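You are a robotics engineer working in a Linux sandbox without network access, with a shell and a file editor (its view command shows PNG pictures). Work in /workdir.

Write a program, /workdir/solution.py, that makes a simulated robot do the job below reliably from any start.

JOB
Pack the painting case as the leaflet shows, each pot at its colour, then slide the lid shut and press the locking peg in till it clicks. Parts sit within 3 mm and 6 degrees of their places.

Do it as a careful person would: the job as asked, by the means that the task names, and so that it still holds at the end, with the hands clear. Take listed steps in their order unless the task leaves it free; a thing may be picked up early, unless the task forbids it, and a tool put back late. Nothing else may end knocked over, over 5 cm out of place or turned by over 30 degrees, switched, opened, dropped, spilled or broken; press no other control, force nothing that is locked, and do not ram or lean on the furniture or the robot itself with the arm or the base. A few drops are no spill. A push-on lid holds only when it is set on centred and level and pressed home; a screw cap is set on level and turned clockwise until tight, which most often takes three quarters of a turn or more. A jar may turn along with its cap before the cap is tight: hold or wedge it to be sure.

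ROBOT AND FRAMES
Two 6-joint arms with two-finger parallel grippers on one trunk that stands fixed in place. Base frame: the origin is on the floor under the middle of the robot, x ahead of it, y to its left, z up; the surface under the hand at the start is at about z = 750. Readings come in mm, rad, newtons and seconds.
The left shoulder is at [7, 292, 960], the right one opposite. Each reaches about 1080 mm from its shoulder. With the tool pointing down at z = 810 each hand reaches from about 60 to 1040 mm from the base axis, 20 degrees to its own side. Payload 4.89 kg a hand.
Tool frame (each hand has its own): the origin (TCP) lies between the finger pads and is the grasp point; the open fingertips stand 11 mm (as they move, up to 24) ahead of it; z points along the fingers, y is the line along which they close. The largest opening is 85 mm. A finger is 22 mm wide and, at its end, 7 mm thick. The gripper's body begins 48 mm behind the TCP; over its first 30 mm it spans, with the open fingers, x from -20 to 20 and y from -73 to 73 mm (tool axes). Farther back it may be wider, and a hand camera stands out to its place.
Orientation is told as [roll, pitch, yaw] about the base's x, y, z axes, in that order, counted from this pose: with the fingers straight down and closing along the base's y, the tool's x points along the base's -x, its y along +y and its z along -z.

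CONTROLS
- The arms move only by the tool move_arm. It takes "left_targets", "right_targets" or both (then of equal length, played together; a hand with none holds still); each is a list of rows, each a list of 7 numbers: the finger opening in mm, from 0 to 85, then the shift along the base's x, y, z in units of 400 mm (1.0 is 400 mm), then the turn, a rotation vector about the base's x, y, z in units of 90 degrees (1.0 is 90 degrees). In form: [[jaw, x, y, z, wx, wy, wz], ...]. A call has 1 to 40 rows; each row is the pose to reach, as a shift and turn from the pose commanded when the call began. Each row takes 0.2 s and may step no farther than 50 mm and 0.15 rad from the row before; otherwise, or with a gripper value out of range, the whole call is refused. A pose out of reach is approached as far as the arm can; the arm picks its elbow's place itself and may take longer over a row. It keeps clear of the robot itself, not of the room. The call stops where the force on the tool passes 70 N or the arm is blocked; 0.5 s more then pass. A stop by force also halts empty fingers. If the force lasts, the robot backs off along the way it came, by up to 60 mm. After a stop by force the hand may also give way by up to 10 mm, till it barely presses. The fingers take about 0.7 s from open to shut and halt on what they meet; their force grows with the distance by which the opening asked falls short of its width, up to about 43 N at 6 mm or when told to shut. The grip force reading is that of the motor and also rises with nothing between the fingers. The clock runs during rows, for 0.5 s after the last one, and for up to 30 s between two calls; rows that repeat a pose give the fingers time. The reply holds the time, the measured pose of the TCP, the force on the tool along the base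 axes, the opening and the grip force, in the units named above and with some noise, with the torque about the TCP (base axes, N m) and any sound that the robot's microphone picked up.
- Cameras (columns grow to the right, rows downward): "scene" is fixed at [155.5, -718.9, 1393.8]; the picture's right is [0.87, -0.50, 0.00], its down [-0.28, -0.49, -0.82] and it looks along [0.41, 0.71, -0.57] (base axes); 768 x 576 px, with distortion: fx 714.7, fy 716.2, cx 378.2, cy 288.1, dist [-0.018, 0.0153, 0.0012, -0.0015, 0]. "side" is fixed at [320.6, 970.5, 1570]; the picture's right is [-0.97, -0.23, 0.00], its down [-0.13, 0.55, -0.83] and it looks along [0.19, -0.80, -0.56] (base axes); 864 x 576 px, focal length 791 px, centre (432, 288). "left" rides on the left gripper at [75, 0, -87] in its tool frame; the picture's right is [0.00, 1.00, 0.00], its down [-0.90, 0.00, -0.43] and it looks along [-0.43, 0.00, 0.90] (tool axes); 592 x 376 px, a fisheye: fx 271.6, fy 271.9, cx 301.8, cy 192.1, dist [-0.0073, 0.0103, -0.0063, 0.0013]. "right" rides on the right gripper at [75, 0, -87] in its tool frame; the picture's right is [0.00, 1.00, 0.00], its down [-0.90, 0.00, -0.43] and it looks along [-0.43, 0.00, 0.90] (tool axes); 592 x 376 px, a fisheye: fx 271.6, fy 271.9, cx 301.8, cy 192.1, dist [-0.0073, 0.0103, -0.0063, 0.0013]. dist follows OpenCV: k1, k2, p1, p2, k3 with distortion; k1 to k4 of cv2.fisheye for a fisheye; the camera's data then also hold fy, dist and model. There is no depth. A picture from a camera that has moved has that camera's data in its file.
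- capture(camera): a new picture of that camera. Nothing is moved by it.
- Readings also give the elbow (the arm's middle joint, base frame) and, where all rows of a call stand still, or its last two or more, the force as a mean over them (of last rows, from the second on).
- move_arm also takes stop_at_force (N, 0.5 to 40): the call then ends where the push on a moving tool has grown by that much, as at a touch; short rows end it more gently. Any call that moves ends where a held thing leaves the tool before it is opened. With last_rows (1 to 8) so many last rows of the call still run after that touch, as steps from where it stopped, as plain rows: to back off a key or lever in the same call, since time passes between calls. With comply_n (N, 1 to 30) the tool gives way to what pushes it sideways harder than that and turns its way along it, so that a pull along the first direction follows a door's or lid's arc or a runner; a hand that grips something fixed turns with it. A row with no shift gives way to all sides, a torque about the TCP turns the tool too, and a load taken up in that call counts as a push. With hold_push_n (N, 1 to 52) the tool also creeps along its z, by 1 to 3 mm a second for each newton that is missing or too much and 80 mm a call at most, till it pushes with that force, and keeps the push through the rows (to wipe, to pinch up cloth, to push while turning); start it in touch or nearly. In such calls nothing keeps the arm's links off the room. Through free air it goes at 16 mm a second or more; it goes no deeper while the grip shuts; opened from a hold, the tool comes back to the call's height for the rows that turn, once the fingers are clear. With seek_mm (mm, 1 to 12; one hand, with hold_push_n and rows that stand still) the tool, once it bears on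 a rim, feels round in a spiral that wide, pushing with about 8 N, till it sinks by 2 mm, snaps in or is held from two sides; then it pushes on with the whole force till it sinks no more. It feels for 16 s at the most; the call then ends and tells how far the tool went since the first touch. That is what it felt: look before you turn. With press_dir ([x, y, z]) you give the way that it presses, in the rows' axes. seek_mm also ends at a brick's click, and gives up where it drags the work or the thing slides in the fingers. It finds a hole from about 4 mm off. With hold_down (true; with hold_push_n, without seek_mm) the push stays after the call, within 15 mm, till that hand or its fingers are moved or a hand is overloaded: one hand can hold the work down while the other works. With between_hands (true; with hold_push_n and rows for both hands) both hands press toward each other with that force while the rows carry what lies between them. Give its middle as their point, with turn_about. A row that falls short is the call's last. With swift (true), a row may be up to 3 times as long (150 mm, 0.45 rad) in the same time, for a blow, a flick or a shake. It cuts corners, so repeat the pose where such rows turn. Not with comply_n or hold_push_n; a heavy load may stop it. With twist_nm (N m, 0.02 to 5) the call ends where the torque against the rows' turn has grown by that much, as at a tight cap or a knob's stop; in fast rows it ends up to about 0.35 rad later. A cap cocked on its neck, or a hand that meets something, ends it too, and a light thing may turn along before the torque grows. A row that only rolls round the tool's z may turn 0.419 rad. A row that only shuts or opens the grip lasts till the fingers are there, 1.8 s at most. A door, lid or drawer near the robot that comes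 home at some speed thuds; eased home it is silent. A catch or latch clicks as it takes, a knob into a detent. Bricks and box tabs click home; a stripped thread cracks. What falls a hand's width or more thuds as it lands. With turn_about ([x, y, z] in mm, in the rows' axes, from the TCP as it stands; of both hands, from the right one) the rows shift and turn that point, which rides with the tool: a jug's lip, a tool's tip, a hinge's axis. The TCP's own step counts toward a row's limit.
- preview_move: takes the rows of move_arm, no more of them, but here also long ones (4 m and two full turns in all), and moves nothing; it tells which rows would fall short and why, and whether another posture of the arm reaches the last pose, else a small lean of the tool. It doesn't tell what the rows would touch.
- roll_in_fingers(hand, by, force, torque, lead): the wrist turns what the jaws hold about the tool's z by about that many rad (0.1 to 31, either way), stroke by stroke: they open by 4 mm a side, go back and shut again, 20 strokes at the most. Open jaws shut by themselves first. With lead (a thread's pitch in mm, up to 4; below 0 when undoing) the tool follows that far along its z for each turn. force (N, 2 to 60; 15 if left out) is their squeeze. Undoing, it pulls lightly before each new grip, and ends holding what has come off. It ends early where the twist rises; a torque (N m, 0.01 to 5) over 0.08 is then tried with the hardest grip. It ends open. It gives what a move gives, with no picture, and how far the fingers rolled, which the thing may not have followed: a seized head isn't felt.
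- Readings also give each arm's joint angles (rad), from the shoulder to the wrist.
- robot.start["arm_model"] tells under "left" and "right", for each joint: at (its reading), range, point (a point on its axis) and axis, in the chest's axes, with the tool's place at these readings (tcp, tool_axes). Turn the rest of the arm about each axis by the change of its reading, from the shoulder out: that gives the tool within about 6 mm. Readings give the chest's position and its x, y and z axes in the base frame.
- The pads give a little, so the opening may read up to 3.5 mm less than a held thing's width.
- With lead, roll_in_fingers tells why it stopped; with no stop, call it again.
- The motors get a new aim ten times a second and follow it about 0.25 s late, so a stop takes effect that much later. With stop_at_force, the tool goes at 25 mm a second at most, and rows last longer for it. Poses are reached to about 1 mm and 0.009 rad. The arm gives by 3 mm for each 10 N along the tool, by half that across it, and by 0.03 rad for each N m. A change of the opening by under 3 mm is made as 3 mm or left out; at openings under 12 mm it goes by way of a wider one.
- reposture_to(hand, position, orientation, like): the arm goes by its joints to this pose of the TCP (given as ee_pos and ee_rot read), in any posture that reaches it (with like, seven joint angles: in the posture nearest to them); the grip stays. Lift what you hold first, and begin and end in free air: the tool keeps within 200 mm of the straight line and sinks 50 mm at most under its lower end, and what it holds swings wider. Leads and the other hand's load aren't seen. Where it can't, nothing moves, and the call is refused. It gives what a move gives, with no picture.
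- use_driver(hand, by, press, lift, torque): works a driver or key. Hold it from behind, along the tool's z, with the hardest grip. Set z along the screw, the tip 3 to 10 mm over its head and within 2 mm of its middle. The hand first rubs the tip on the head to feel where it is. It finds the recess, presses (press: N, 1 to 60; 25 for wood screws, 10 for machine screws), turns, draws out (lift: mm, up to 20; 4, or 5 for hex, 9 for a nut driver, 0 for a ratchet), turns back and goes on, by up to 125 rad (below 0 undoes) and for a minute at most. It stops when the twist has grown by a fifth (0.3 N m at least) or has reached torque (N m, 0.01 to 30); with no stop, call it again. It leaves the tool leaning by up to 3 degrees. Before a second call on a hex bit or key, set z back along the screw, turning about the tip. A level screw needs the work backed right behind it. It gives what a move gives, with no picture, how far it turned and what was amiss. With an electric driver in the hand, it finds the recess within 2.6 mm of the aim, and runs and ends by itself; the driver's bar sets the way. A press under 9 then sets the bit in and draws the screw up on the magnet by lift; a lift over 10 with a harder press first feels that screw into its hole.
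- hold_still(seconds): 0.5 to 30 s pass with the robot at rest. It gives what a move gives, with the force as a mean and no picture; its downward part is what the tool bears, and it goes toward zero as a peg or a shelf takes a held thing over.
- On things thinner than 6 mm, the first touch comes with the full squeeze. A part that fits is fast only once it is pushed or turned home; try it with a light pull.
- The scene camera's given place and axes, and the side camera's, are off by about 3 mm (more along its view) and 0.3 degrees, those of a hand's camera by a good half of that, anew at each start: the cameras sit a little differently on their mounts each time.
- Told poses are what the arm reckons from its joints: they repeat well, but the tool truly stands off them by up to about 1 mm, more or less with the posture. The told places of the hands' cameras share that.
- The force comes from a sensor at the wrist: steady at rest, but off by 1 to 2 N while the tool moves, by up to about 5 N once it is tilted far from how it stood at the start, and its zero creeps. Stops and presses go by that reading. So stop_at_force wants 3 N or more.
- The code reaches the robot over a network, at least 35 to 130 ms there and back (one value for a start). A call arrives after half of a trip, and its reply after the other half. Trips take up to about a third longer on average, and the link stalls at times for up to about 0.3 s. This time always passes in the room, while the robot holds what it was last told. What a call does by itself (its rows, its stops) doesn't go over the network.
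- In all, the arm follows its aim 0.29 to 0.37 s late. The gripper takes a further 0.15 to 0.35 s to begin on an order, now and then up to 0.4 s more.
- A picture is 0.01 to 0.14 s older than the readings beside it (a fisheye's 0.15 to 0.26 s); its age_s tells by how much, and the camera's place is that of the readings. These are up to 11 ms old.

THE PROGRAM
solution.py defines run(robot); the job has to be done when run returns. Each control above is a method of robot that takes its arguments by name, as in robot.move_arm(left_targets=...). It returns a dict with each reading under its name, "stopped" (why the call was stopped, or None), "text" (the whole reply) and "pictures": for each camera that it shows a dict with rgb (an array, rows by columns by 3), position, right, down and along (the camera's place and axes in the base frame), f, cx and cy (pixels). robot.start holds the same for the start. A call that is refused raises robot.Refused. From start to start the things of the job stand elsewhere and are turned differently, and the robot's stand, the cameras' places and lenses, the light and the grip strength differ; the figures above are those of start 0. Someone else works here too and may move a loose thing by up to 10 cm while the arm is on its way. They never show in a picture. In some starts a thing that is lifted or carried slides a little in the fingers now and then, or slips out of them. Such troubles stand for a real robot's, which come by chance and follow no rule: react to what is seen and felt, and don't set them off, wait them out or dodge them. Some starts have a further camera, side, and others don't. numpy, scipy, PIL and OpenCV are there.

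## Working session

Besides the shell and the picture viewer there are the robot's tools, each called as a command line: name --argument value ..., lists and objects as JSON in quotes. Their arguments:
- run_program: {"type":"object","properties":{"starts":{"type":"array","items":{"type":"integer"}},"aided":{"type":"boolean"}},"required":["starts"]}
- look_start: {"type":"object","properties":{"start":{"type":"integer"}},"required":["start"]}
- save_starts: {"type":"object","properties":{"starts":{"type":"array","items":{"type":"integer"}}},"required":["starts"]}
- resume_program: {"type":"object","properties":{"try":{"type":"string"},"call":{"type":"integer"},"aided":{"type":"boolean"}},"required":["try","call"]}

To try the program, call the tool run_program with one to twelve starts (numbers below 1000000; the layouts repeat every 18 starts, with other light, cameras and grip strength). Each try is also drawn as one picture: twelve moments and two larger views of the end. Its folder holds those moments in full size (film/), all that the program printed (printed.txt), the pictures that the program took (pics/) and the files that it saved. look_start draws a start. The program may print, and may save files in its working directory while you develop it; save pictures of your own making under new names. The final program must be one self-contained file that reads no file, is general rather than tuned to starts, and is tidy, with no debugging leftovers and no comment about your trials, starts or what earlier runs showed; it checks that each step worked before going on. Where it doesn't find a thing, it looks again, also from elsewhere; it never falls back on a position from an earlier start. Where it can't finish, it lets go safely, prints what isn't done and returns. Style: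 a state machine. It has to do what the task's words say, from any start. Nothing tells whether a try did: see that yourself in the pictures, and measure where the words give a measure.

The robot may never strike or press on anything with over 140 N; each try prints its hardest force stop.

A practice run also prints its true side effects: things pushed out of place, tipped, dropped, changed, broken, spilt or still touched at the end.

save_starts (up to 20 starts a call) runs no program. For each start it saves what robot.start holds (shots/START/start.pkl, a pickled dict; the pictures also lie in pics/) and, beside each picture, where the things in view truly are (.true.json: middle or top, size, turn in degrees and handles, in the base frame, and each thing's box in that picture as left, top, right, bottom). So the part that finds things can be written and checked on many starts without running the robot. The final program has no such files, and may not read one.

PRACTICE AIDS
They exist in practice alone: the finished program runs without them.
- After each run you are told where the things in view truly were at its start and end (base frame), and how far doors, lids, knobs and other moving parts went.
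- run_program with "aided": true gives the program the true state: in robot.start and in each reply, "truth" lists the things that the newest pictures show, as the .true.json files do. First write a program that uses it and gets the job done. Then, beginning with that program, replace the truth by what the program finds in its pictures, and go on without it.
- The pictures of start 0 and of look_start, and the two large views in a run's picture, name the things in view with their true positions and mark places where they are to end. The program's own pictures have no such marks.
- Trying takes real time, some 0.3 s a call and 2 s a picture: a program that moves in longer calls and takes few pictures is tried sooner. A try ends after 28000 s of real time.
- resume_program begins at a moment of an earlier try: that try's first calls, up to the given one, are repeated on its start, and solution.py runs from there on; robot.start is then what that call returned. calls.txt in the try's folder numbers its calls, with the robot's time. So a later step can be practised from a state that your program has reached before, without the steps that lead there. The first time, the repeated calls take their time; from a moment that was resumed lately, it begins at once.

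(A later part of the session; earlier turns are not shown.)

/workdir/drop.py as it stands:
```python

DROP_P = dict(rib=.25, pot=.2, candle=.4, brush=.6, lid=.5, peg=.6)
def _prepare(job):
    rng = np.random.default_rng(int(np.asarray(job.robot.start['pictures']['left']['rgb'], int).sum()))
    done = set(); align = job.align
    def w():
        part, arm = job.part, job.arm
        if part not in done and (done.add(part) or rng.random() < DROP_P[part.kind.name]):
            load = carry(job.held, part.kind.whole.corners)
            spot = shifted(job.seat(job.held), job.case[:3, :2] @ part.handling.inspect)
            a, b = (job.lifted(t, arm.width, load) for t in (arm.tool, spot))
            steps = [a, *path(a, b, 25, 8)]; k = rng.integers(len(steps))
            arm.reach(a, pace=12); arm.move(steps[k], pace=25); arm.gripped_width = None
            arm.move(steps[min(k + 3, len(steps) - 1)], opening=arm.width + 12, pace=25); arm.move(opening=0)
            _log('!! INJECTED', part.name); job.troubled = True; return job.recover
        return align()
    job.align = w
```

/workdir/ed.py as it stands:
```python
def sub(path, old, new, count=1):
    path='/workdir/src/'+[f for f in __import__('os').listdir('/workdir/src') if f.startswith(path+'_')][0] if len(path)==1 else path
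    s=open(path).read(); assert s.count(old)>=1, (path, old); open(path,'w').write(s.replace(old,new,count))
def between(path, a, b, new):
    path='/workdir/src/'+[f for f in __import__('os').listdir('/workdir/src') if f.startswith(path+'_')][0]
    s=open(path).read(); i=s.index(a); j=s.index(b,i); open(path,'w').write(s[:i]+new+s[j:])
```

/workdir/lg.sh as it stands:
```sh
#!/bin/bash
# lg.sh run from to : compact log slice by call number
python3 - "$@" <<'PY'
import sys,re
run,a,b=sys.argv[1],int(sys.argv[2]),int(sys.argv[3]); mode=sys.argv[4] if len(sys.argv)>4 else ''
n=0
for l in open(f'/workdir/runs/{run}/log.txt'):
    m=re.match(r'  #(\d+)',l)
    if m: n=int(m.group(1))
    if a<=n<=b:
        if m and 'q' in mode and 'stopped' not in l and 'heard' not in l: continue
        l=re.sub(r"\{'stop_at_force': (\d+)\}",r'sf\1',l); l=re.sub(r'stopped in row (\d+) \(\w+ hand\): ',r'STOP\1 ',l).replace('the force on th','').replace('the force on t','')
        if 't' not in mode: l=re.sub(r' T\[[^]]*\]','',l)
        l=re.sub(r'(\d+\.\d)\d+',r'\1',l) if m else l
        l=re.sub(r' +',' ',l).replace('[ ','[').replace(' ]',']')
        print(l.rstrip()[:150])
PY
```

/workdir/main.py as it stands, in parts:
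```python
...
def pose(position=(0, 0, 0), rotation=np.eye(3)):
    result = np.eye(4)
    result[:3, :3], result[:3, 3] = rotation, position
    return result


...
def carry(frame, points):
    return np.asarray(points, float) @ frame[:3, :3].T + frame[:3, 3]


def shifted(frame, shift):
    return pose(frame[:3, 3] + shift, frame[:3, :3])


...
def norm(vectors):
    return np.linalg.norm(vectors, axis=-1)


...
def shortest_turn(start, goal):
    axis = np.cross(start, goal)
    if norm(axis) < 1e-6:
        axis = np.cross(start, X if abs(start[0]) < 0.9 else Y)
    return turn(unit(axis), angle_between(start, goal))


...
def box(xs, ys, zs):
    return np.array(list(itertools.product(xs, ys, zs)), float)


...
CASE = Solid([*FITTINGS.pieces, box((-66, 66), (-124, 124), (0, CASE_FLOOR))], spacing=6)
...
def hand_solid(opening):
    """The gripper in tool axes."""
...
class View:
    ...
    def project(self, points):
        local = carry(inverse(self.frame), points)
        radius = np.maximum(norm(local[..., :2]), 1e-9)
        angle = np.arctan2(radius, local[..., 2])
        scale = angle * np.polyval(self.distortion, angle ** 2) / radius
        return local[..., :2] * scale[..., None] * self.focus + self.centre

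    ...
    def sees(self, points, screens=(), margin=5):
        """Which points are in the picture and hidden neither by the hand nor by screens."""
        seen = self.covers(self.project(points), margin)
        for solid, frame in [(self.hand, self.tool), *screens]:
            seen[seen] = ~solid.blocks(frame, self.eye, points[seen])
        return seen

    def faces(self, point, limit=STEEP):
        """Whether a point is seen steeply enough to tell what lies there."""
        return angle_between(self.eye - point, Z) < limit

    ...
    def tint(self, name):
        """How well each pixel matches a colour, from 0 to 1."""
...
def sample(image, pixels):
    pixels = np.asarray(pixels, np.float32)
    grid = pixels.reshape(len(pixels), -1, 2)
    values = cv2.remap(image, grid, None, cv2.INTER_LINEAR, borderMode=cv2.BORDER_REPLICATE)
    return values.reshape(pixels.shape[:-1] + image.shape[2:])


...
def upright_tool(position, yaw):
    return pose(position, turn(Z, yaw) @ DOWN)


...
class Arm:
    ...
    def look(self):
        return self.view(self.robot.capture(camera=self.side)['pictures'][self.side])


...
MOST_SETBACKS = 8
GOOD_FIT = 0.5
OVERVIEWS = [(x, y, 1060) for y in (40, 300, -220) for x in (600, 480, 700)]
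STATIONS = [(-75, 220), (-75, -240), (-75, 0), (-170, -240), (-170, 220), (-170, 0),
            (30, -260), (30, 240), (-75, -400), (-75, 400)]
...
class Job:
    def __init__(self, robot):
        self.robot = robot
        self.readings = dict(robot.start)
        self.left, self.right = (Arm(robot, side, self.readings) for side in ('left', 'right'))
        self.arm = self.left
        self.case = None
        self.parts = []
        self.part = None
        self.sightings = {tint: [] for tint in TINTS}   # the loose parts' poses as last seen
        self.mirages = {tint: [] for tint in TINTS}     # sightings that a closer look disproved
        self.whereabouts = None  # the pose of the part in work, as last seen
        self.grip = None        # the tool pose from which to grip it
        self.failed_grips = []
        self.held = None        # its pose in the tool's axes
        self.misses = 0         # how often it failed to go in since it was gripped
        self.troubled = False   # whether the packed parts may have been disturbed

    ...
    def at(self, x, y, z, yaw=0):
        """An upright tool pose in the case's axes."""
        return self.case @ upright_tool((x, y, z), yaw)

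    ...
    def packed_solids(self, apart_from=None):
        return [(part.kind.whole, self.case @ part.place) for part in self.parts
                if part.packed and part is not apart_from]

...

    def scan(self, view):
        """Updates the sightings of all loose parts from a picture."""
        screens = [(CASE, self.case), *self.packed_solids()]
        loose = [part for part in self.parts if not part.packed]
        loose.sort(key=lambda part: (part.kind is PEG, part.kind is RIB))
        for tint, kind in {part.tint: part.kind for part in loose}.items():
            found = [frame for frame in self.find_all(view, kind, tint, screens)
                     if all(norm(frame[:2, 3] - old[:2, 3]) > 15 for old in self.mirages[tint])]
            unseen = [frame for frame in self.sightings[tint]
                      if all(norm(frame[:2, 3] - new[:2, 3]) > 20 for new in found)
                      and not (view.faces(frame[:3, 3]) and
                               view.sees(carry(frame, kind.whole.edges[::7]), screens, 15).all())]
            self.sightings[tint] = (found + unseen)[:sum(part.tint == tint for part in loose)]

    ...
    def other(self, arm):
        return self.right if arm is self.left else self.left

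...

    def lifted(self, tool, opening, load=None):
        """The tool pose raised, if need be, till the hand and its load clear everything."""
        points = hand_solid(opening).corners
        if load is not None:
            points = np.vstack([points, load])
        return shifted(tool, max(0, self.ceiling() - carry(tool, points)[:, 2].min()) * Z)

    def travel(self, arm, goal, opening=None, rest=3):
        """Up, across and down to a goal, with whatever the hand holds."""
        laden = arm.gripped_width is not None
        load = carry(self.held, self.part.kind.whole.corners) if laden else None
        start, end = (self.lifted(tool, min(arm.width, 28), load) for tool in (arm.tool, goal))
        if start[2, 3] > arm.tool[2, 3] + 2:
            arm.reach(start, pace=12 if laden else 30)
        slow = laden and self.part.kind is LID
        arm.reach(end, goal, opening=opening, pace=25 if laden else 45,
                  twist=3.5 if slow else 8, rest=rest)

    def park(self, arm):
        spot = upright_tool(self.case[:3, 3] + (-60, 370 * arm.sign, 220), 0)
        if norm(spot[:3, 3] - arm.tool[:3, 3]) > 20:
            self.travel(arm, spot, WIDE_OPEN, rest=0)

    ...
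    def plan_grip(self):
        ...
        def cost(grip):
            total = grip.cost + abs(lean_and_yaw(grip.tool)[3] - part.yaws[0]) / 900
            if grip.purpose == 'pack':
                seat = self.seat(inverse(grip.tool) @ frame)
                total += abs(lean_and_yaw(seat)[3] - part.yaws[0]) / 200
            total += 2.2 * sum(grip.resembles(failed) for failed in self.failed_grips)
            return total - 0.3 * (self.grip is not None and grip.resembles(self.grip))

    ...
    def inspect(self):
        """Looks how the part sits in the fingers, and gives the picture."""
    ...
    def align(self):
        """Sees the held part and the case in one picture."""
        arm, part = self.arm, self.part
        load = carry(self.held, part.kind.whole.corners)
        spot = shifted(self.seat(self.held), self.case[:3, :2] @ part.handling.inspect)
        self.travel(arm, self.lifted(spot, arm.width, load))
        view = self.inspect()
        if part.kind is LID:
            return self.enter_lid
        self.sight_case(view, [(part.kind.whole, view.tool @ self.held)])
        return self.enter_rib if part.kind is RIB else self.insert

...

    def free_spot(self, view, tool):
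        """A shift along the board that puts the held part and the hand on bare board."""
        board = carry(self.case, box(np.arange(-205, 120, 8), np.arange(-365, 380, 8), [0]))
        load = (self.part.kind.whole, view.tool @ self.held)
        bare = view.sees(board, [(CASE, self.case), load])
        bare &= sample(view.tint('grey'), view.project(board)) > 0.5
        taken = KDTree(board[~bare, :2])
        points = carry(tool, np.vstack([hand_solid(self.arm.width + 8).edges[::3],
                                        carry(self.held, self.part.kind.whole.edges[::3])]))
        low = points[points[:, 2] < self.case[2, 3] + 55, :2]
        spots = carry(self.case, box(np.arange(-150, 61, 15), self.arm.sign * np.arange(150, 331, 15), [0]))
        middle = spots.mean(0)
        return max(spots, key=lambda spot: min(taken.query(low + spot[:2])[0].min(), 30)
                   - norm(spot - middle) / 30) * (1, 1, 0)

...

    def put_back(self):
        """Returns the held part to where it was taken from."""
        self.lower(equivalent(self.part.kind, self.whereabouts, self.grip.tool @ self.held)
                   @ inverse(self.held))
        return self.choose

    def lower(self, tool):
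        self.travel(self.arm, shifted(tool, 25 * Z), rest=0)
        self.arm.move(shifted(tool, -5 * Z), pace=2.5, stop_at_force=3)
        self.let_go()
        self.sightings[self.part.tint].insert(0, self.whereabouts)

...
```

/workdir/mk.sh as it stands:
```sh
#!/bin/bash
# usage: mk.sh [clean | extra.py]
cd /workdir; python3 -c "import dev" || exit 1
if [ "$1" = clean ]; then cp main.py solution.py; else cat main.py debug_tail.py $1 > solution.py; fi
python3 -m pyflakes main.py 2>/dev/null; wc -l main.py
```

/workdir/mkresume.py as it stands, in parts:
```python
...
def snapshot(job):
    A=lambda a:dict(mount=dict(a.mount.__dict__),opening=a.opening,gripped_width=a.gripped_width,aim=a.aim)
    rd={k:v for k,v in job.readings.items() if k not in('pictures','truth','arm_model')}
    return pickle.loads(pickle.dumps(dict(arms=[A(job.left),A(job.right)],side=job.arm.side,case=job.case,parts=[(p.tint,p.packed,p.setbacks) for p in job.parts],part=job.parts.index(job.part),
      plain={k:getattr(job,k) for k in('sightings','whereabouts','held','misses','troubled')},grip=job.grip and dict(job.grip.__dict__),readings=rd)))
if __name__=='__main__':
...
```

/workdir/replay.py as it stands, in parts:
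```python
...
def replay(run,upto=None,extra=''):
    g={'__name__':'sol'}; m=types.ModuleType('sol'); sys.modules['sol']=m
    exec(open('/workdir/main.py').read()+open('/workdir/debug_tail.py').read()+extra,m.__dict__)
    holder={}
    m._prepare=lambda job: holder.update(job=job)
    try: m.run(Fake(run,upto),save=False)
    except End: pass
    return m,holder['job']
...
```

resume_program --try "019_start49" --call 196

```text
start 49: the program ran to its end; ended at 399 s after 31 calls; force stops 0; side effects: none; picture: runs/023_start49/film.png
truly, at the start (base frame, mm): notched rib middle [580.0, 75.0, 772.0], turned -90.0 degrees; notched rib middle [580.0, 125.0, 772.0], turned -90.0 degrees; blank candle middle [397.0, 129.0, 778.0], turned 0.0 degrees; blank candle middle [449.0, 129.0, 778.0], turned 0.0 degrees; kit brush middle [636.0, -364.0, 777.0], turned -180.0 degrees; red paint pot middle [454.0, -360.0, 774.0], turned -144.0 degrees; green paint pot middle [578.0, -331.0, 774.0], turned 144.0 degrees; blue paint pot middle [531.0, -462.0, 774.0], turned -108.0 degrees; yellow paint pot middle [505.0, -333.0, 774.0], turned 171.0 degrees; sliding lid middle [420.0, -133.0, 777.0], turned -90.0 degrees; locking peg middle [414.0, -296.0, 775.0], turned 14.0 degrees; painting case middle [565.0, -119.0, 783.0], turned -90.0 degrees; case kit board middle [520.0, -115.0, 764.0], turned -90.0 degrees; case leaflet middle [837.0, -166.0, 883.0], turned -97.0 degrees
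truly, at the end (base frame, mm): notched rib middle [565.0, -187.0, 777.0], turned -90.0 degrees; notched rib middle [564.0, -121.0, 777.0], turned -90.0 degrees; blank candle middle [600.0, -158.0, 784.0], turned 1.0 degrees; blank candle middle [529.0, -157.0, 784.0], turned 1.0 degrees; kit brush middle [636.0, -364.0, 777.0], turned -180.0 degrees; red paint pot middle [589.0, -23.0, 779.0], turned -146.0 degrees; green paint pot middle [589.0, -57.0, 779.0], turned -160.0 degrees; blue paint pot middle [541.0, -22.0, 779.0], turned -102.0 degrees; yellow paint pot middle [541.0, -56.0, 779.0], turned 169.0 degrees; sliding lid middle [420.0, -133.0, 777.0], turned -90.0 degrees; locking peg middle [414.0, -296.0, 775.0], turned 14.0 degrees; painting case middle [564.0, -119.0, 783.0], turned -90.0 degrees; case kit board middle [520.0, -115.0, 764.0], turned -90.0 degrees; case leaflet middle [866.0, -184.0, 883.0], turned -90.0 degrees
calls 31 cpu 3
```

```bash
cd /workdir && ./lg.sh 022_start48 4 22 | cut -c1-120; ./mk.sh drop.py
```

```text
 #4 capture right
 best purple 2 6 0.83 [16.54 -74.94 38.45] z[-0. 0.98 -0.21] x[-0.09 -0.21 -0.97]
 #5 383.0 r11 p[17.3 -117.3 102.9] r[-0.1 -21.8 90.1] F[0.4, -0.7, -0.2] w23.3
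 #6 capture right
 best purple 3 6 0.82 [17.15 -76.07 37.39] z[-0.01 0.98 -0.18] x[-0.35 -0.18 -0.92]
 #7 386.7 r8 p[-2.4 -91.3 101.9] r[-17.9 0.1 90.8] F[-0.2, -0.9, 0.3] w23.3
 #8 capture right
 best purple 4 6 0.81 [17.14 -75.99 37.38] z[-0.01 0.98 -0.18] x[-0.5 -0.16 -0.85]
> grasp brush
 #9 391.2 r10 p[11.6 -91.0 59.2] r[-17.9 0.1 90.8] F[-0.7, -0.7, 0.9] w23.3 sf5
 #10 392.8 r1 p[11.6 -90.9 59.4] r[-17.9 0.1 90.8] F[0.0, -0.4, 1.3] w8.9
> set_down brush
 #11 394.2 r3 p[11.9 -91.2 94.7] r[-17.9 0. 90.8] F[-0.4, -0.5, 0.1] w8.9
 #12 398.4 r16 p[-58.8 -239.9 199.7] r[-0.1 0.1 0.] F[0.9, -0.4, 0.4] w8.9
 #13 capture right
 fit purple 0.37 [-0.01 -2.32 -0.] [0. -0. 0.53]
 fit purple 0.51 [-0.3 -2.08 -8.57] [0.05 6.79 1.76]
 fit purple 0.26 [-0.27 -0.64 -20.96] [-0. 2.51 0.26]
 fit purple 0.53 [-0.28 -1.85 -10.18] [0.07 -1.95 1.68]
 fit purple 0.47 [-0.23 -0.3 -15.62] [-0.01 -4.78 0.33]
 fit purple 0.54 [-0.05 -1.56 -10.55] [0.13 -11.64 2.1]
 #14 400.7 r15 p[-79.8 -272.1 154.8] r[-0.1 0.2 -46.4] F[0.4, -0.4, 0.8] w0.0 STOP7 the held thing ['heard: thud']
!! brush: it slipped out of the fingers
> recover brush
 #15 402.3 r1 p[-79.8 -272.1 154.7] r[-0.1 0.1 -46.4] F[0.5, -0.2, 0.6] w24.1
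 #16 405.1 r10 p[-80.3 -271.9 215.2] r[0. -0.1 0.] F[0.5, -0.6, 0.2] w85.1
 #17 capture right
 best purple 1 2 0.79 [-82.05 -262.43 6.64] z[0.85 -0.52 -0.04] x[-0.03 0.03 -1.]
 best pink 1 1 0.93 [-145.14 -14.34 11.35] z[-0. 0. 1.] x[1. 0. 0.]
 best brass 1 2 0.85 [-144.86 -200.97 15.02] z[0.01 0.01 1.] x[1. 0.08 -0.01]
> search brush
> locate brush
 #18 408.2 r8 p[-43.4 -221.7 115.2] r[0. 2.3 -31.4] F[0.1, -0.5, 0.5] w85.1
 #19 capture right
 best purple 1 4 0.82 [-82.2 -261.11 7.57] z[0.84 -0.54 -0.05] x[-0.03 0.05 -1.]
 #20 410.4 r6 p[-72.3 -267.4 80.7] r[-0.1 2.6 -32.6] F[0.3, -0.4, 0.3] w23.7
 #21 capture right
 best purple 2 6 0.76 [-82.26 -261.81 5.38] z[0.85 -0.53 -0.01] x[0.08 0.15 -0.99]
> grasp brush
 #22 414.2 r12 p[-74.5 -265.9 25.0] r[-0.0 0.8 -31.6] F[0.6, -0.7, 0.3] w23.7 sf5
1708 main.py
```

```bash
cd /workdir && cat > e.py <<'E'
from ed import *
between('i', "    def free_spot(", "    def put_back(", '''    def free_spot(self, tool):
        """A shift along the board that puts the held part and the hand on bare board."""
        taken = KDTree(carry(self.case, BOARD_GRID[~self.bare])[:, :2])
        points = carry(tool, np.vstack([hand_solid(self.arm.width + 8).edges[::3],
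                                        carry(self.held, self.part.kind.whole.edges[::3])]))
        low = points[points[:, 2] < self.case[2, 3] + 55, :2]
        side = self.arm.sign * np.arange(150, 331, 15)
        spots = carry(self.case, box(np.arange(-150, 61, 15), side, [0]))
        middle = spots.mean(0)
        return max(spots, key=lambda spot: min(taken.query(low + spot[:2])[0].min(), 30)
                   - norm(spot - middle) / 30) * (1, 1, 0)

    def set_down(self):
        """Stands or lays the held part on the board, so that it can be gripped anew."""
        arm, part = self.arm, self.part
        self.park(self.other(arm))
        self.travel(arm, self.lifted(self.at(-80, 230 * arm.sign, 100), arm.width, self.load()))
        view = arm.look() if self.grip.purpose == 'move' else self.inspect()
        self.chart(view, [(part.kind.whole, view.tool @ self.held)])
        tools = [upright_tool((0, 0, 0), arm.sign * yaw) for yaw in (100, 10)]
        tools = [pose(rotation=shortest_turn(tool[:3, :3] @ self.grip.top, Z)) @ tool
                 for tool in tools]
        tool = tools[int((tools[0] @ self.held)[0, 2] > 0.7)]
        corners = carry(tool, self.load())
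        tool = shifted(tool, (*-corners.mean(0)[:2], self.case[2, 3] - corners[:, 2].min()))
        part.setbacks += 0.5
        self.lower(shifted(tool, self.free_spot(tool)))
        return self.search

''')
sub('i', '''    def scan(self, view):
        """Updates the sightings of all loose parts from a picture."""
        screens = [(CASE, self.case), *self.packed_solids()]
''', '''    def chart(self, view, screens=()):
        """Notes where a picture shows the board to be bare, and where not."""
        board = carry(self.case, BOARD_GRID)
        seen = view.sees(board, [(CASE, self.case), *screens]) & view.faces(board, 50)
        if seen.any():
            self.bare[seen] = sample(view.tint('grey'), view.project(board[seen])) > 0.5

    def scan(self, view):
        """Updates the sightings of all loose parts from a picture."""
        self.chart(view)
        screens = [(CASE, self.case), *self.packed_solids()]
''')
sub('i', "GOOD_FIT = 0.5\n", "GOOD_FIT = 0.5\nBOARD_GRID = box(np.arange(-205, 120, 8), np.arange(-365, 380, 8), [0])\n")
sub('i', "        self.whereabouts = None ", "        self.bare = np.zeros(len(BOARD_GRID), bool)     # where the board was seen to be free\n        self.whereabouts = None ")
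sub('i', '''    def lifted(self''', '''    def load(self):
        """The held part's corners in the tool's axes."""
        return carry(self.held, self.part.kind.whole.corners)

    def lifted(self''')
sub('i', "        load = carry(self.held, self.part.kind.whole.corners) if laden else None\n", "        load = self.load() if laden else None\n")
sub('i', "        load = carry(self.held, part.kind.whole.corners)\n", "")
sub('i', "self.lifted(spot, arm.width, load))", "self.lifted(spot, arm.width, self.load()))")
sub('i', "total - 0.3 * (", "total - 0.6 * (")
E
python3 e.py; sed -i "s/for k in('sightings','whereabouts','held','misses','troubled')}/for k in('sightings','whereabouts','held','misses','troubled','bare') if hasattr(job,k)}/" mkresume.py; ./mk.sh drop.py; python3 - <<'E'
from replay import *
m,job=replay('019_start50',30)
print('\n'.join(''.join('.' if b else '#' for b in r) for r in job.bare.reshape(41,-1)[::2]))
E
```

```text
1719 main.py
30 rib: the hand could not get there
calls 30 cpu 5
...................##........##############################.......................########....
.............................###############################...............#.......#..........
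............................###############################............################.......
...................####.....###############################................###.#.#####........
...................########.###############################................##.....##..........
.......................####################################................#.......#..........
.............................##############################...........#################.......
.............................##############################................#.......#..........
.............................##############################...................................
.............................##################################...............................
..............................#################################...............................
.....###.......................###############################.......###...###................
...#####.....##................###############################........#.....#.................
....###.....####.......##......###############################........#.....#.................
............####.......####....###############################.......##.....##................
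.......................####....###############################.......##.....#.................
..............................#################################......##.....#.............####
............#........##......##################################......###...###............####
......###.###############.......#############################........##.....#.............####
................................############################..............................####
.................................##########....##########.................................####
```

run_program --starts '[51,52,53,54,55,56,57,58]'

```text
start 51: the program ran to its end; ended at 577 s after 306 calls; force stops 0; side effects: none; picture: runs/024_start51/film.png
truly, at the start (base frame, mm): notched rib middle [680.0, 225.0, 772.0], turned -90.0 degrees; notched rib middle [680.0, 275.0, 772.0], turned -90.0 degrees; blank candle middle [497.0, 279.0, 778.0], turned 0.0 degrees; blank candle middle [549.0, 279.0, 778.0], turned 0.0 degrees; kit brush middle [735.0, -214.0, 777.0], turned 180.0 degrees; red paint pot middle [565.0, -300.0, 774.0], turned 65.0 degrees; green paint pot middle [665.0, -155.0, 774.0], turned -90.0 degrees; blue paint pot middle [653.0, -258.0, 774.0], turned -112.0 degrees; yellow paint pot middle [619.0, -175.0, 774.0], turned -136.0 degrees; sliding lid middle [520.0, 17.0, 777.0], turned -90.0 degrees; locking peg middle [454.0, -201.0, 775.0], turned 89.0 degrees; painting case middle [665.0, 31.0, 783.0], turned -90.0 degrees; case kit board middle [620.0, 35.0, 764.0], turned -90.0 degrees; case leaflet middle [922.0, 135.0, 883.0], turned -88.0 degrees
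truly, at the end (base frame, mm): notched rib middle [664.0, -35.0, 777.0], turned -90.0 degrees; notched rib middle [664.0, 32.0, 777.0], turned -90.0 degrees; blank candle middle [630.0, -6.0, 784.0], turned -180.0 degrees; blank candle middle [699.0, -4.0, 784.0], turned 0.0 degrees; kit brush middle [664.0, -2.0, 785.0], turned -180.0 degrees; red paint pot middle [689.0, 129.0, 779.0], turned 65.0 degrees; green paint pot middle [689.0, 95.0, 779.0], turned 32.0 degrees; blue paint pot middle [640.0, 129.0, 779.0], turned -112.0 degrees; yellow paint pot middle [641.0, 95.0, 779.0], turned -125.0 degrees; sliding lid middle [664.0, 30.0, 808.0], turned -90.0 degrees; locking peg middle [664.0, -84.0, 802.0], turned 87.0 degrees; painting case middle [664.0, 33.0, 783.0], turned -90.0 degrees; case kit board middle [620.0, 37.0, 764.0], turned -90.0 degrees; case leaflet middle [922.0, 135.0, 883.0], turned -88.0 degrees; tea towel middle [872.0, 650.0, 753.0], its own corners [[986.0, 817.0, 751.0], [981.0, 815.0, 753.0], [982.0, 808.0, 754.0], [982.0, 804.0, 756.0]], 26% lying open
306 The case is packed, shut and locked.
calls 306 cpu 24

start 52: the program ran to its end; ended at 591 s after 329 calls; force stops 0; side effects: case candle on the floor; tea towel was pushed out of place; picture: runs/024_start52/film.png
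truly, at the start (base frame, mm): notched rib middle [630.0, 75.0, 772.0], turned -90.0 degrees; notched rib middle [630.0, 125.0, 772.0], turned -90.0 degrees; blank candle middle [447.0, 129.0, 778.0], turned 0.0 degrees; blank candle middle [499.0, 129.0, 778.0], turned 0.0 degrees; kit brush middle [685.0, -364.0, 777.0], turned 180.0 degrees; red paint pot middle [491.0, -416.0, 774.0], turned 13.0 degrees; green paint pot middle [598.0, -323.0, 774.0], turned 134.0 degrees; blue paint pot middle [587.0, -451.0, 774.0], turned 89.0 degrees; yellow paint pot middle [502.0, -265.0, 774.0], turned 26.0 degrees; sliding lid middle [455.0, -90.0, 777.0], turned 90.0 degrees; locking peg middle [451.0, -284.0, 775.0], turned -147.0 degrees; painting case middle [615.0, -119.0, 783.0], turned -90.0 degrees; case kit board middle [570.0, -115.0, 764.0], turned -90.0 degrees
truly, at the end (base frame, mm): notched rib middle [542.0, 231.0, 778.0], turned -89.0 degrees; notched rib middle [542.0, 165.0, 778.0], turned -89.0 degrees; blank candle middle [204.0, -642.0, 11.0], turned -88.0 degrees; blank candle middle [577.0, 195.0, 785.0], turned 0.0 degrees; kit brush middle [616.0, -34.0, 778.0], turned -180.0 degrees; red paint pot middle [568.0, 328.0, 783.0], turned 44.0 degrees; green paint pot middle [564.0, 295.0, 781.0], turned 148.0 degrees; blue paint pot middle [520.0, 331.0, 783.0], turned 50.0 degrees; yellow paint pot middle [519.0, 296.0, 783.0], turned 12.0 degrees; sliding lid middle [378.0, 257.0, 777.0], turned 92.0 degrees; locking peg middle [370.0, 25.0, 775.0], turned 122.0 degrees; painting case middle [541.0, 233.0, 784.0], turned -89.0 degrees; case kit board middle [497.0, 236.0, 765.0], turned -89.0 degrees
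199 candle: the hand could not get there
215 candle: the fingers did not close on it
241 brush: the fingers did not close on it
251 brush: the fingers met something on their way down
263 brush: the fingers met something on their way down
273 brush: the fingers did not close on it
283 brush: it slipped out of the fingers
326 Stopping: the brush could not be put in its place
329 Not in place: brush, lid, peg
calls 329 cpu 53

start 53: the program ran to its end; ended at 560 s after 344 calls; force stops 0; side effects: none; picture: runs/024_start53/film.png
truly, at the start (base frame, mm): notched rib middle [630.0, 175.0, 772.0], turned -90.0 degrees; notched rib middle [630.0, 225.0, 772.0], turned -90.0 degrees; blank candle middle [447.0, 229.0, 778.0], turned 0.0 degrees; blank candle middle [499.0, 229.0, 778.0], turned 0.0 degrees; kit brush middle [685.0, -264.0, 777.0], turned 180.0 degrees; red paint pot middle [528.0, -340.0, 774.0], turned -108.0 degrees; green paint pot middle [623.0, -175.0, 774.0], turned 51.0 degrees; blue paint pot middle [650.0, -361.0, 774.0], turned 174.0 degrees; yellow paint pot middle [570.0, -225.0, 774.0], turned 137.0 degrees; sliding lid middle [470.0, -33.0, 777.0], turned -90.0 degrees; locking peg middle [503.0, -241.0, 775.0], turned 79.0 degrees; painting case middle [615.0, -19.0, 783.0], turned -90.0 degrees; case kit board middle [570.0, -15.0, 764.0], turned -90.0 degrees; case leaflet middle [863.0, -96.0, 883.0], turned -91.0 degrees
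truly, at the end (base frame, mm): notched rib middle [615.0, -85.0, 777.0], turned -90.0 degrees; notched rib middle [615.0, -19.0, 777.0], turned -90.0 degrees; blank candle middle [580.0, -55.0, 784.0], turned -180.0 degrees; blank candle middle [650.0, -55.0, 784.0], turned 0.0 degrees; kit brush middle [615.0, -53.0, 785.0], turned -180.0 degrees; red paint pot middle [639.0, 80.0, 779.0], turned -108.0 degrees; green paint pot middle [639.0, 46.0, 779.0], turned 52.0 degrees; blue paint pot middle [590.0, 80.0, 779.0], turned 166.0 degrees; yellow paint pot middle [590.0, 45.0, 779.0], turned 138.0 degrees; sliding lid middle [614.0, -20.0, 808.0], turned -90.0 degrees; locking peg middle [491.0, -285.0, 766.0], turned 89.0 degrees; painting case middle [614.0, -17.0, 783.0], turned -90.0 degrees; case kit board middle [570.0, -13.0, 764.0], turned -90.0 degrees; tea towel middle [822.0, 600.0, 753.0], its own corners [[936.0, 767.0, 751.0], [931.0, 765.0, 753.0], [932.0, 758.0, 754.0], [932.0, 754.0, 756.0]], 26% lying open; case leaflet middle [863.0, -96.0, 883.0], turned -91.0 degrees
232 peg: row 1 steps farther than a row can; nothing moved
245 peg: row 1 steps farther than a row can; nothing moved
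340 Stopping: the peg could not be put in its place
344 Not in place: peg
calls 344 cpu 22

start 54: the program ran to its end; ended at 379 s after 182 calls; force stops 0; side effects: none; picture: runs/024_start54/film.png
truly, at the start (base frame, mm): notched rib middle [680.0, 125.0, 772.0], turned -90.0 degrees; notched rib middle [680.0, 175.0, 772.0], turned -90.0 degrees; blank candle middle [497.0, 179.0, 778.0], turned 0.0 degrees; blank candle middle [549.0, 179.0, 778.0], turned 0.0 degrees; kit brush middle [736.0, -314.0, 777.0], turned -180.0 degrees; red paint pot middle [556.0, -358.0, 774.0], turned 57.0 degrees; green paint pot middle [607.0, -299.0, 774.0], turned 102.0 degrees; blue paint pot middle [657.0, -366.0, 774.0], turned 55.0 degrees; yellow paint pot middle [568.0, -241.0, 774.0], turned -89.0 degrees; sliding lid middle [520.0, -83.0, 777.0], turned -90.0 degrees; locking peg middle [485.0, -259.0, 775.0], turned 177.0 degrees; painting case middle [665.0, -69.0, 783.0], turned -90.0 degrees; case kit board middle [620.0, -65.0, 764.0], turned -90.0 degrees
truly, at the end (base frame, mm): notched rib middle [665.0, -137.0, 777.0], turned -90.0 degrees; notched rib middle [665.0, -71.0, 777.0], turned -90.0 degrees; blank candle middle [497.0, 179.0, 778.0], turned 0.0 degrees; blank candle middle [549.0, 179.0, 778.0], turned 0.0 degrees; kit brush middle [736.0, -314.0, 777.0], turned -180.0 degrees; red paint pot middle [689.0, 27.0, 779.0], turned 57.0 degrees; green paint pot middle [607.0, -299.0, 774.0], turned 102.0 degrees; blue paint pot middle [640.0, 27.0, 779.0], turned 55.0 degrees; yellow paint pot middle [626.0, -157.0, 779.0], turned -95.0 degrees; sliding lid middle [520.0, -83.0, 777.0], turned -90.0 degrees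; locking peg middle [485.0, -259.0, 775.0], turned 177.0 degrees; painting case middle [665.0, -69.0, 783.0], turned -90.0 degrees; case kit board middle [620.0, -65.0, 764.0], turned -90.0 degrees; tea towel middle [871.0, 550.0, 753.0], its own corners [[985.0, 717.0, 751.0], [981.0, 716.0, 753.0], [982.0, 709.0, 754.0], [982.0, 704.0, 756.0]], 26% lying open
105 yellow pot: the fingers met something on their way down
114 yellow pot: the fingers met something on their way down
179 Stopping: the yellow pot could not be put in its place
182 Not in place: yellow pot, green pot, candle, candle, brush, lid, peg
calls 182 cpu 86

start 55: the program ran to its end; ended at 361 s after 203 calls; force stops 0; side effects: none; picture: runs/024_start55/film.png
truly, at the start (base frame, mm): notched rib middle [580.0, 175.0, 772.0], turned -90.0 degrees; notched rib middle [580.0, 225.0, 772.0], turned -90.0 degrees; blank candle middle [397.0, 229.0, 778.0], turned 0.0 degrees; blank candle middle [449.0, 229.0, 778.0], turned 0.0 degrees; kit brush middle [636.0, -264.0, 777.0], turned -180.0 degrees; red paint pot middle [458.0, -283.0, 774.0], turned -175.0 degrees; green paint pot middle [545.0, -199.0, 774.0], turned 111.0 degrees; blue paint pot middle [550.0, -296.0, 774.0], turned -38.0 degrees; yellow paint pot middle [432.0, -180.0, 774.0], turned -107.0 degrees; sliding lid middle [389.0, 23.0, 777.0], turned -84.0 degrees; locking peg middle [365.0, -206.0, 775.0], turned 57.0 degrees; painting case middle [565.0, -19.0, 783.0], turned -90.0 degrees; case kit board middle [520.0, -15.0, 764.0], turned -90.0 degrees; case leaflet middle [811.0, -94.0, 883.0], turned -88.0 degrees
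truly, at the end (base frame, mm): notched rib middle [564.0, -85.0, 777.0], turned -90.0 degrees; notched rib middle [564.0, -18.0, 777.0], turned -90.0 degrees; blank candle middle [530.0, -55.0, 784.0], turned 180.0 degrees; blank candle middle [599.0, -55.0, 784.0], turned 0.0 degrees; kit brush middle [564.0, -54.0, 785.0], turned 180.0 degrees; red paint pot middle [588.0, 79.0, 779.0], turned -174.0 degrees; green paint pot middle [588.0, 45.0, 779.0], turned 111.0 degrees; blue paint pot middle [540.0, 79.0, 779.0], turned -38.0 degrees; yellow paint pot middle [540.0, 45.0, 779.0], turned -106.0 degrees; sliding lid middle [564.0, -20.0, 808.0], turned -90.0 degrees; locking peg middle [564.0, -134.0, 802.0], turned 56.0 degrees; painting case middle [564.0, -17.0, 783.0], turned -90.0 degrees; case kit board middle [520.0, -13.0, 764.0], turned -90.0 degrees; tea towel middle [771.0, 600.0, 753.0], its own corners [[885.0, 767.0, 751.0], [881.0, 765.0, 753.0], [882.0, 759.0, 754.0], [882.0, 754.0, 756.0]], 26% lying open; case leaflet middle [811.0, -94.0, 883.0], turned -88.0 degrees
203 The case is packed, shut and locked.
calls 203 cpu 13

start 56: the program ran to its end; ended at 284 s after 161 calls; force stops 0; side effects: none; picture: runs/024_start56/film.png
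truly, at the start (base frame, mm): notched rib middle [580.0, 125.0, 772.0], turned -90.0 degrees; notched rib middle [580.0, 175.0, 772.0], turned -90.0 degrees; blank candle middle [397.0, 179.0, 778.0], turned 0.0 degrees; blank candle middle [449.0, 179.0, 778.0], turned 0.0 degrees; kit brush middle [636.0, -314.0, 777.0], turned -180.0 degrees; red paint pot middle [546.0, -410.0, 774.0], turned 34.0 degrees; green paint pot middle [597.0, -257.0, 774.0], turned 46.0 degrees; blue paint pot middle [585.0, -334.0, 774.0], turned -12.0 degrees; yellow paint pot middle [533.0, -291.0, 774.0], turned 77.0 degrees; sliding lid middle [420.0, -83.0, 777.0], turned -90.0 degrees; locking peg middle [454.0, -316.0, 775.0], turned 39.0 degrees; painting case middle [565.0, -69.0, 783.0], turned -90.0 degrees; case kit board middle [520.0, -65.0, 764.0], turned -90.0 degrees; case leaflet middle [849.0, -52.0, 883.0], turned -80.0 degrees
truly, at the end (base frame, mm): notched rib middle [562.0, -140.0, 780.0], turned -90.0 degrees; notched rib middle [563.0, -74.0, 780.0], turned 90.0 degrees; blank candle middle [398.0, 177.0, 778.0], turned 0.0 degrees; blank candle middle [450.0, 177.0, 778.0], turned 0.0 degrees; kit brush middle [635.0, -316.0, 777.0], turned 180.0 degrees; red paint pot middle [546.0, -412.0, 774.0], turned 34.0 degrees; green paint pot middle [597.0, -259.0, 774.0], turned 46.0 degrees; blue paint pot middle [585.0, -336.0, 774.0], turned -12.0 degrees; yellow paint pot middle [533.0, -293.0, 774.0], turned 76.0 degrees; sliding lid middle [420.0, -85.0, 777.0], turned -90.0 degrees; locking peg middle [454.0, -318.0, 775.0], turned 39.0 degrees; painting case middle [563.0, -72.0, 786.0], turned -90.0 degrees; case kit board middle [520.0, -67.0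, 764.0], turned -90.0 degrees; tea towel middle [771.0, 550.0, 753.0], its own corners [[885.0, 717.0, 751.0], [881.0, 715.0, 753.0], [882.0, 709.0, 754.0], [882.0, 704.0, 756.0]], 26% lying open
45 rib: it slipped out of the fingers
58 rib: it slipped out of the fingers
77 rib: it does not sit in its place
89 rib: the fingers did not close on it
99 rib: the fingers did not close on it
135 rib: it does not sit in its place
158 Stopping: the rib could not be put in its place
161 Not in place: rib, blue pot, red pot, yellow pot, green pot, candle, candle, brush, lid, peg
calls 161 cpu 30

start 57: the program ran to its end; ended at 534 s after 290 calls; force stops 0; side effects: none; picture: runs/024_start57/film.png
truly, at the start (base frame, mm): notched rib middle [730.0, 175.0, 772.0], turned -90.0 degrees; notched rib middle [730.0, 225.0, 772.0], turned -90.0 degrees; blank candle middle [547.0, 229.0, 778.0], turned 0.0 degrees; blank candle middle [599.0, 229.0, 778.0], turned 0.0 degrees; kit brush middle [786.0, -264.0, 777.0], turned -180.0 degrees; red paint pot middle [656.0, -291.0, 774.0], turned 165.0 degrees; green paint pot middle [698.0, -180.0, 774.0], turned 142.0 degrees; blue paint pot middle [715.0, -275.0, 774.0], turned -90.0 degrees; yellow paint pot middle [647.0, -246.0, 774.0], turned 98.0 degrees; sliding lid middle [570.0, -33.0, 777.0], turned -90.0 degrees; locking peg middle [586.0, -186.0, 775.0], turned 17.0 degrees; case kit board middle [670.0, -15.0, 764.0], turned -90.0 degrees; painting case middle [715.0, -19.0, 783.0], turned -90.0 degrees
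truly, at the end (base frame, mm): notched rib middle [715.0, -84.0, 777.0], turned -90.0 degrees; notched rib middle [715.0, -18.0, 777.0], turned -90.0 degrees; blank candle middle [681.0, -55.0, 784.0], turned -180.0 degrees; blank candle middle [750.0, -54.0, 784.0], turned 0.0 degrees; kit brush middle [715.0, -52.0, 785.0], turned -180.0 degrees; red paint pot middle [738.0, 80.0, 779.0], turned 166.0 degrees; green paint pot middle [738.0, 46.0, 779.0], turned 143.0 degrees; blue paint pot middle [690.0, 80.0, 779.0], turned -89.0 degrees; yellow paint pot middle [690.0, 46.0, 779.0], turned 99.0 degrees; sliding lid middle [714.0, -19.0, 808.0], turned -90.0 degrees; locking peg middle [715.0, -133.0, 802.0], turned -8.0 degrees; painting case middle [715.0, -16.0, 783.0], turned -90.0 degrees; case kit board middle [670.0, -13.0, 764.0], turned -90.0 degrees; tea towel middle [921.0, 600.0, 753.0], its own corners [[1035.0, 767.0, 751.0], [1031.0, 766.0, 753.0], [1032.0, 759.0, 754.0], [1032.0, 754.0, 756.0]], 26% lying open
196 lid: it is not where it was last seen
246 peg: it slipped out of the fingers
290 The case is packed, shut and locked.
calls 290 cpu 23

start 58: the program ran to its end; ended at 437 s after 252 calls; force stops 0; side effects: none; picture: runs/024_start58/film.png
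truly, at the start (base frame, mm): notched rib middle [730.0, 125.0, 772.0], turned -90.0 degrees; notched rib middle [730.0, 175.0, 772.0], turned -90.0 degrees; blank candle middle [547.0, 179.0, 778.0], turned 0.0 degrees; blank candle middle [599.0, 179.0, 778.0], turned 0.0 degrees; kit brush middle [785.0, -314.0, 777.0], turned 180.0 degrees; red paint pot middle [590.0, -327.0, 774.0], turned -164.0 degrees; green paint pot middle [690.0, -241.0, 774.0], turned 51.0 degrees; blue paint pot middle [719.0, -424.0, 774.0], turned 149.0 degrees; yellow paint pot middle [613.0, -238.0, 774.0], turned 16.0 degrees; sliding lid middle [570.0, -83.0, 777.0], turned -90.0 degrees; locking peg middle [491.0, -289.0, 766.0], turned -7.0 degrees; case kit board middle [670.0, -65.0, 764.0], turned -90.0 degrees; painting case middle [715.0, -69.0, 783.0], turned -90.0 degrees
truly, at the end (base frame, mm): notched rib middle [715.0, -134.0, 777.0], turned -90.0 degrees; notched rib middle [714.0, -68.0, 777.0], turned -90.0 degrees; blank candle middle [679.0, -105.0, 784.0], turned -179.0 degrees; blank candle middle [749.0, -105.0, 784.0], turned 0.0 degrees; kit brush middle [714.0, -103.0, 785.0], turned -180.0 degrees; red paint pot middle [739.0, 29.0, 779.0], turned -164.0 degrees; green paint pot middle [739.0, -4.0, 779.0], turned 51.0 degrees; blue paint pot middle [691.0, 30.0, 779.0], turned 148.0 degrees; yellow paint pot middle [691.0, -4.0, 779.0], turned 15.0 degrees; sliding lid middle [714.0, -70.0, 808.0], turned -90.0 degrees; locking peg middle [715.0, -183.0, 802.0], turned -8.0 degrees; painting case middle [715.0, -66.0, 783.0], turned -90.0 degrees; case kit board middle [670.0, -63.0, 764.0], turned -90.0 degrees; tea towel middle [922.0, 550.0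, 753.0], its own corners [[1036.0, 717.0, 751.0], [1031.0, 715.0, 753.0], [1032.0, 708.0, 754.0], [1032.0, 704.0, 756.0]], 26% lying open
252 The case is packed, shut and locked.
calls 252 cpu 19
```

```bash
cd /workdir && ls && ls runs | tail -30 && wc -l src/*.py && cat mk.sh lg.sh
```

```text
a.png
aided1.py
aided2.py
b.png
collect.py
debug_tail.py
dev.py
drop.py
e.py
ed.py
fit0.py
fits.pkl
geo.py
inhand.pkl
leaf0.png
leaf1.png
leaf2.png
leaf3.png
lg.sh
lib0.py
lid.sh
m0.png
m1.png
m1.py
main.py
mk.sh
mkresume.py
mont.py
mounts.pkl
o1.txt
o2.txt
once.py
pics
replay.py
resume.pkl
resume.py
runs
shots
show.py
solution.py
src
src_011
st.py
start0
t1.py
t10.py
t11.py
t12.py
t13.py
t14.py
t15.py
t16.py
t17.py
t2.py
t3.py
t4.py
t5.py
t6.py
t7.py
t8.py
t9.py
tab.py
tab2.py
v1.py
v2.py
v3.py
v4.py
015_start35
015_start36
016_start37
016_start38
016_start39
016_start40
016_start41
016_start42
016_start43
016_start44
017_start42
018_start38
019_start45
019_start46
019_start47
019_start48
019_start49
019_start50
020_start45
021_start47
022_start48
023_start49
024_start51
024_start52
024_start53
024_start54
024_start55
024_start56
024_start57
024_start58
  157 src/a_geometry.py
  104 src/b_kit.py
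  177 src/c_view.py
  144 src/e_case.py
  147 src/f_parts.py
  113 src/g_arm.py
  218 src/h_grips.py
  659 src/i_job.py
 1719 total
#!/bin/bash
# usage: mk.sh [clean | extra.py]
cd /workdir; python3 -c "import dev" || exit 1
if [ "$1" = clean ]; then cp main.py solution.py; else cat main.py debug_tail.py $1 > solution.py; fi
python3 -m pyflakes main.py 2>/dev/null; wc -l main.py
#!/bin/bash
# lg.sh run from to : compact log slice by call number
python3 - "$@" <<'PY'
import sys,re
run,a,b=sys.argv[1],int(sys.argv[2]),int(sys.argv[3]); mode=sys.argv[4] if len(sys.argv)>4 else ''
n=0
for l in open(f'/workdir/runs/{run}/log.txt'):
    m=re.match(r'  #(\d+)',l)
    if m: n=int(m.group(1))
    if a<=n<=b:
        if m and 'q' in mode and 'stopped' not in l and 'heard' not in l: continue
        l=re.sub(r"\{'stop_at_force': (\d+)\}",r'sf\1',l); l=re.sub(r'stopped in row (\d+) \(\w+ hand\): ',r'STOP\1 ',l).replace('the force on th','').replace('the force on t','')
        if 't' not in mode: l=re.sub(r' T\[[^]]*\]','',l)
        l=re.sub(r'(\d+\.\d)\d+',r'\1',l) if m else l
        l=re.sub(r' +',' ',l).replace('[ ','[').replace(' ]',']')
        print(l.rstrip()[:150])
PY
```

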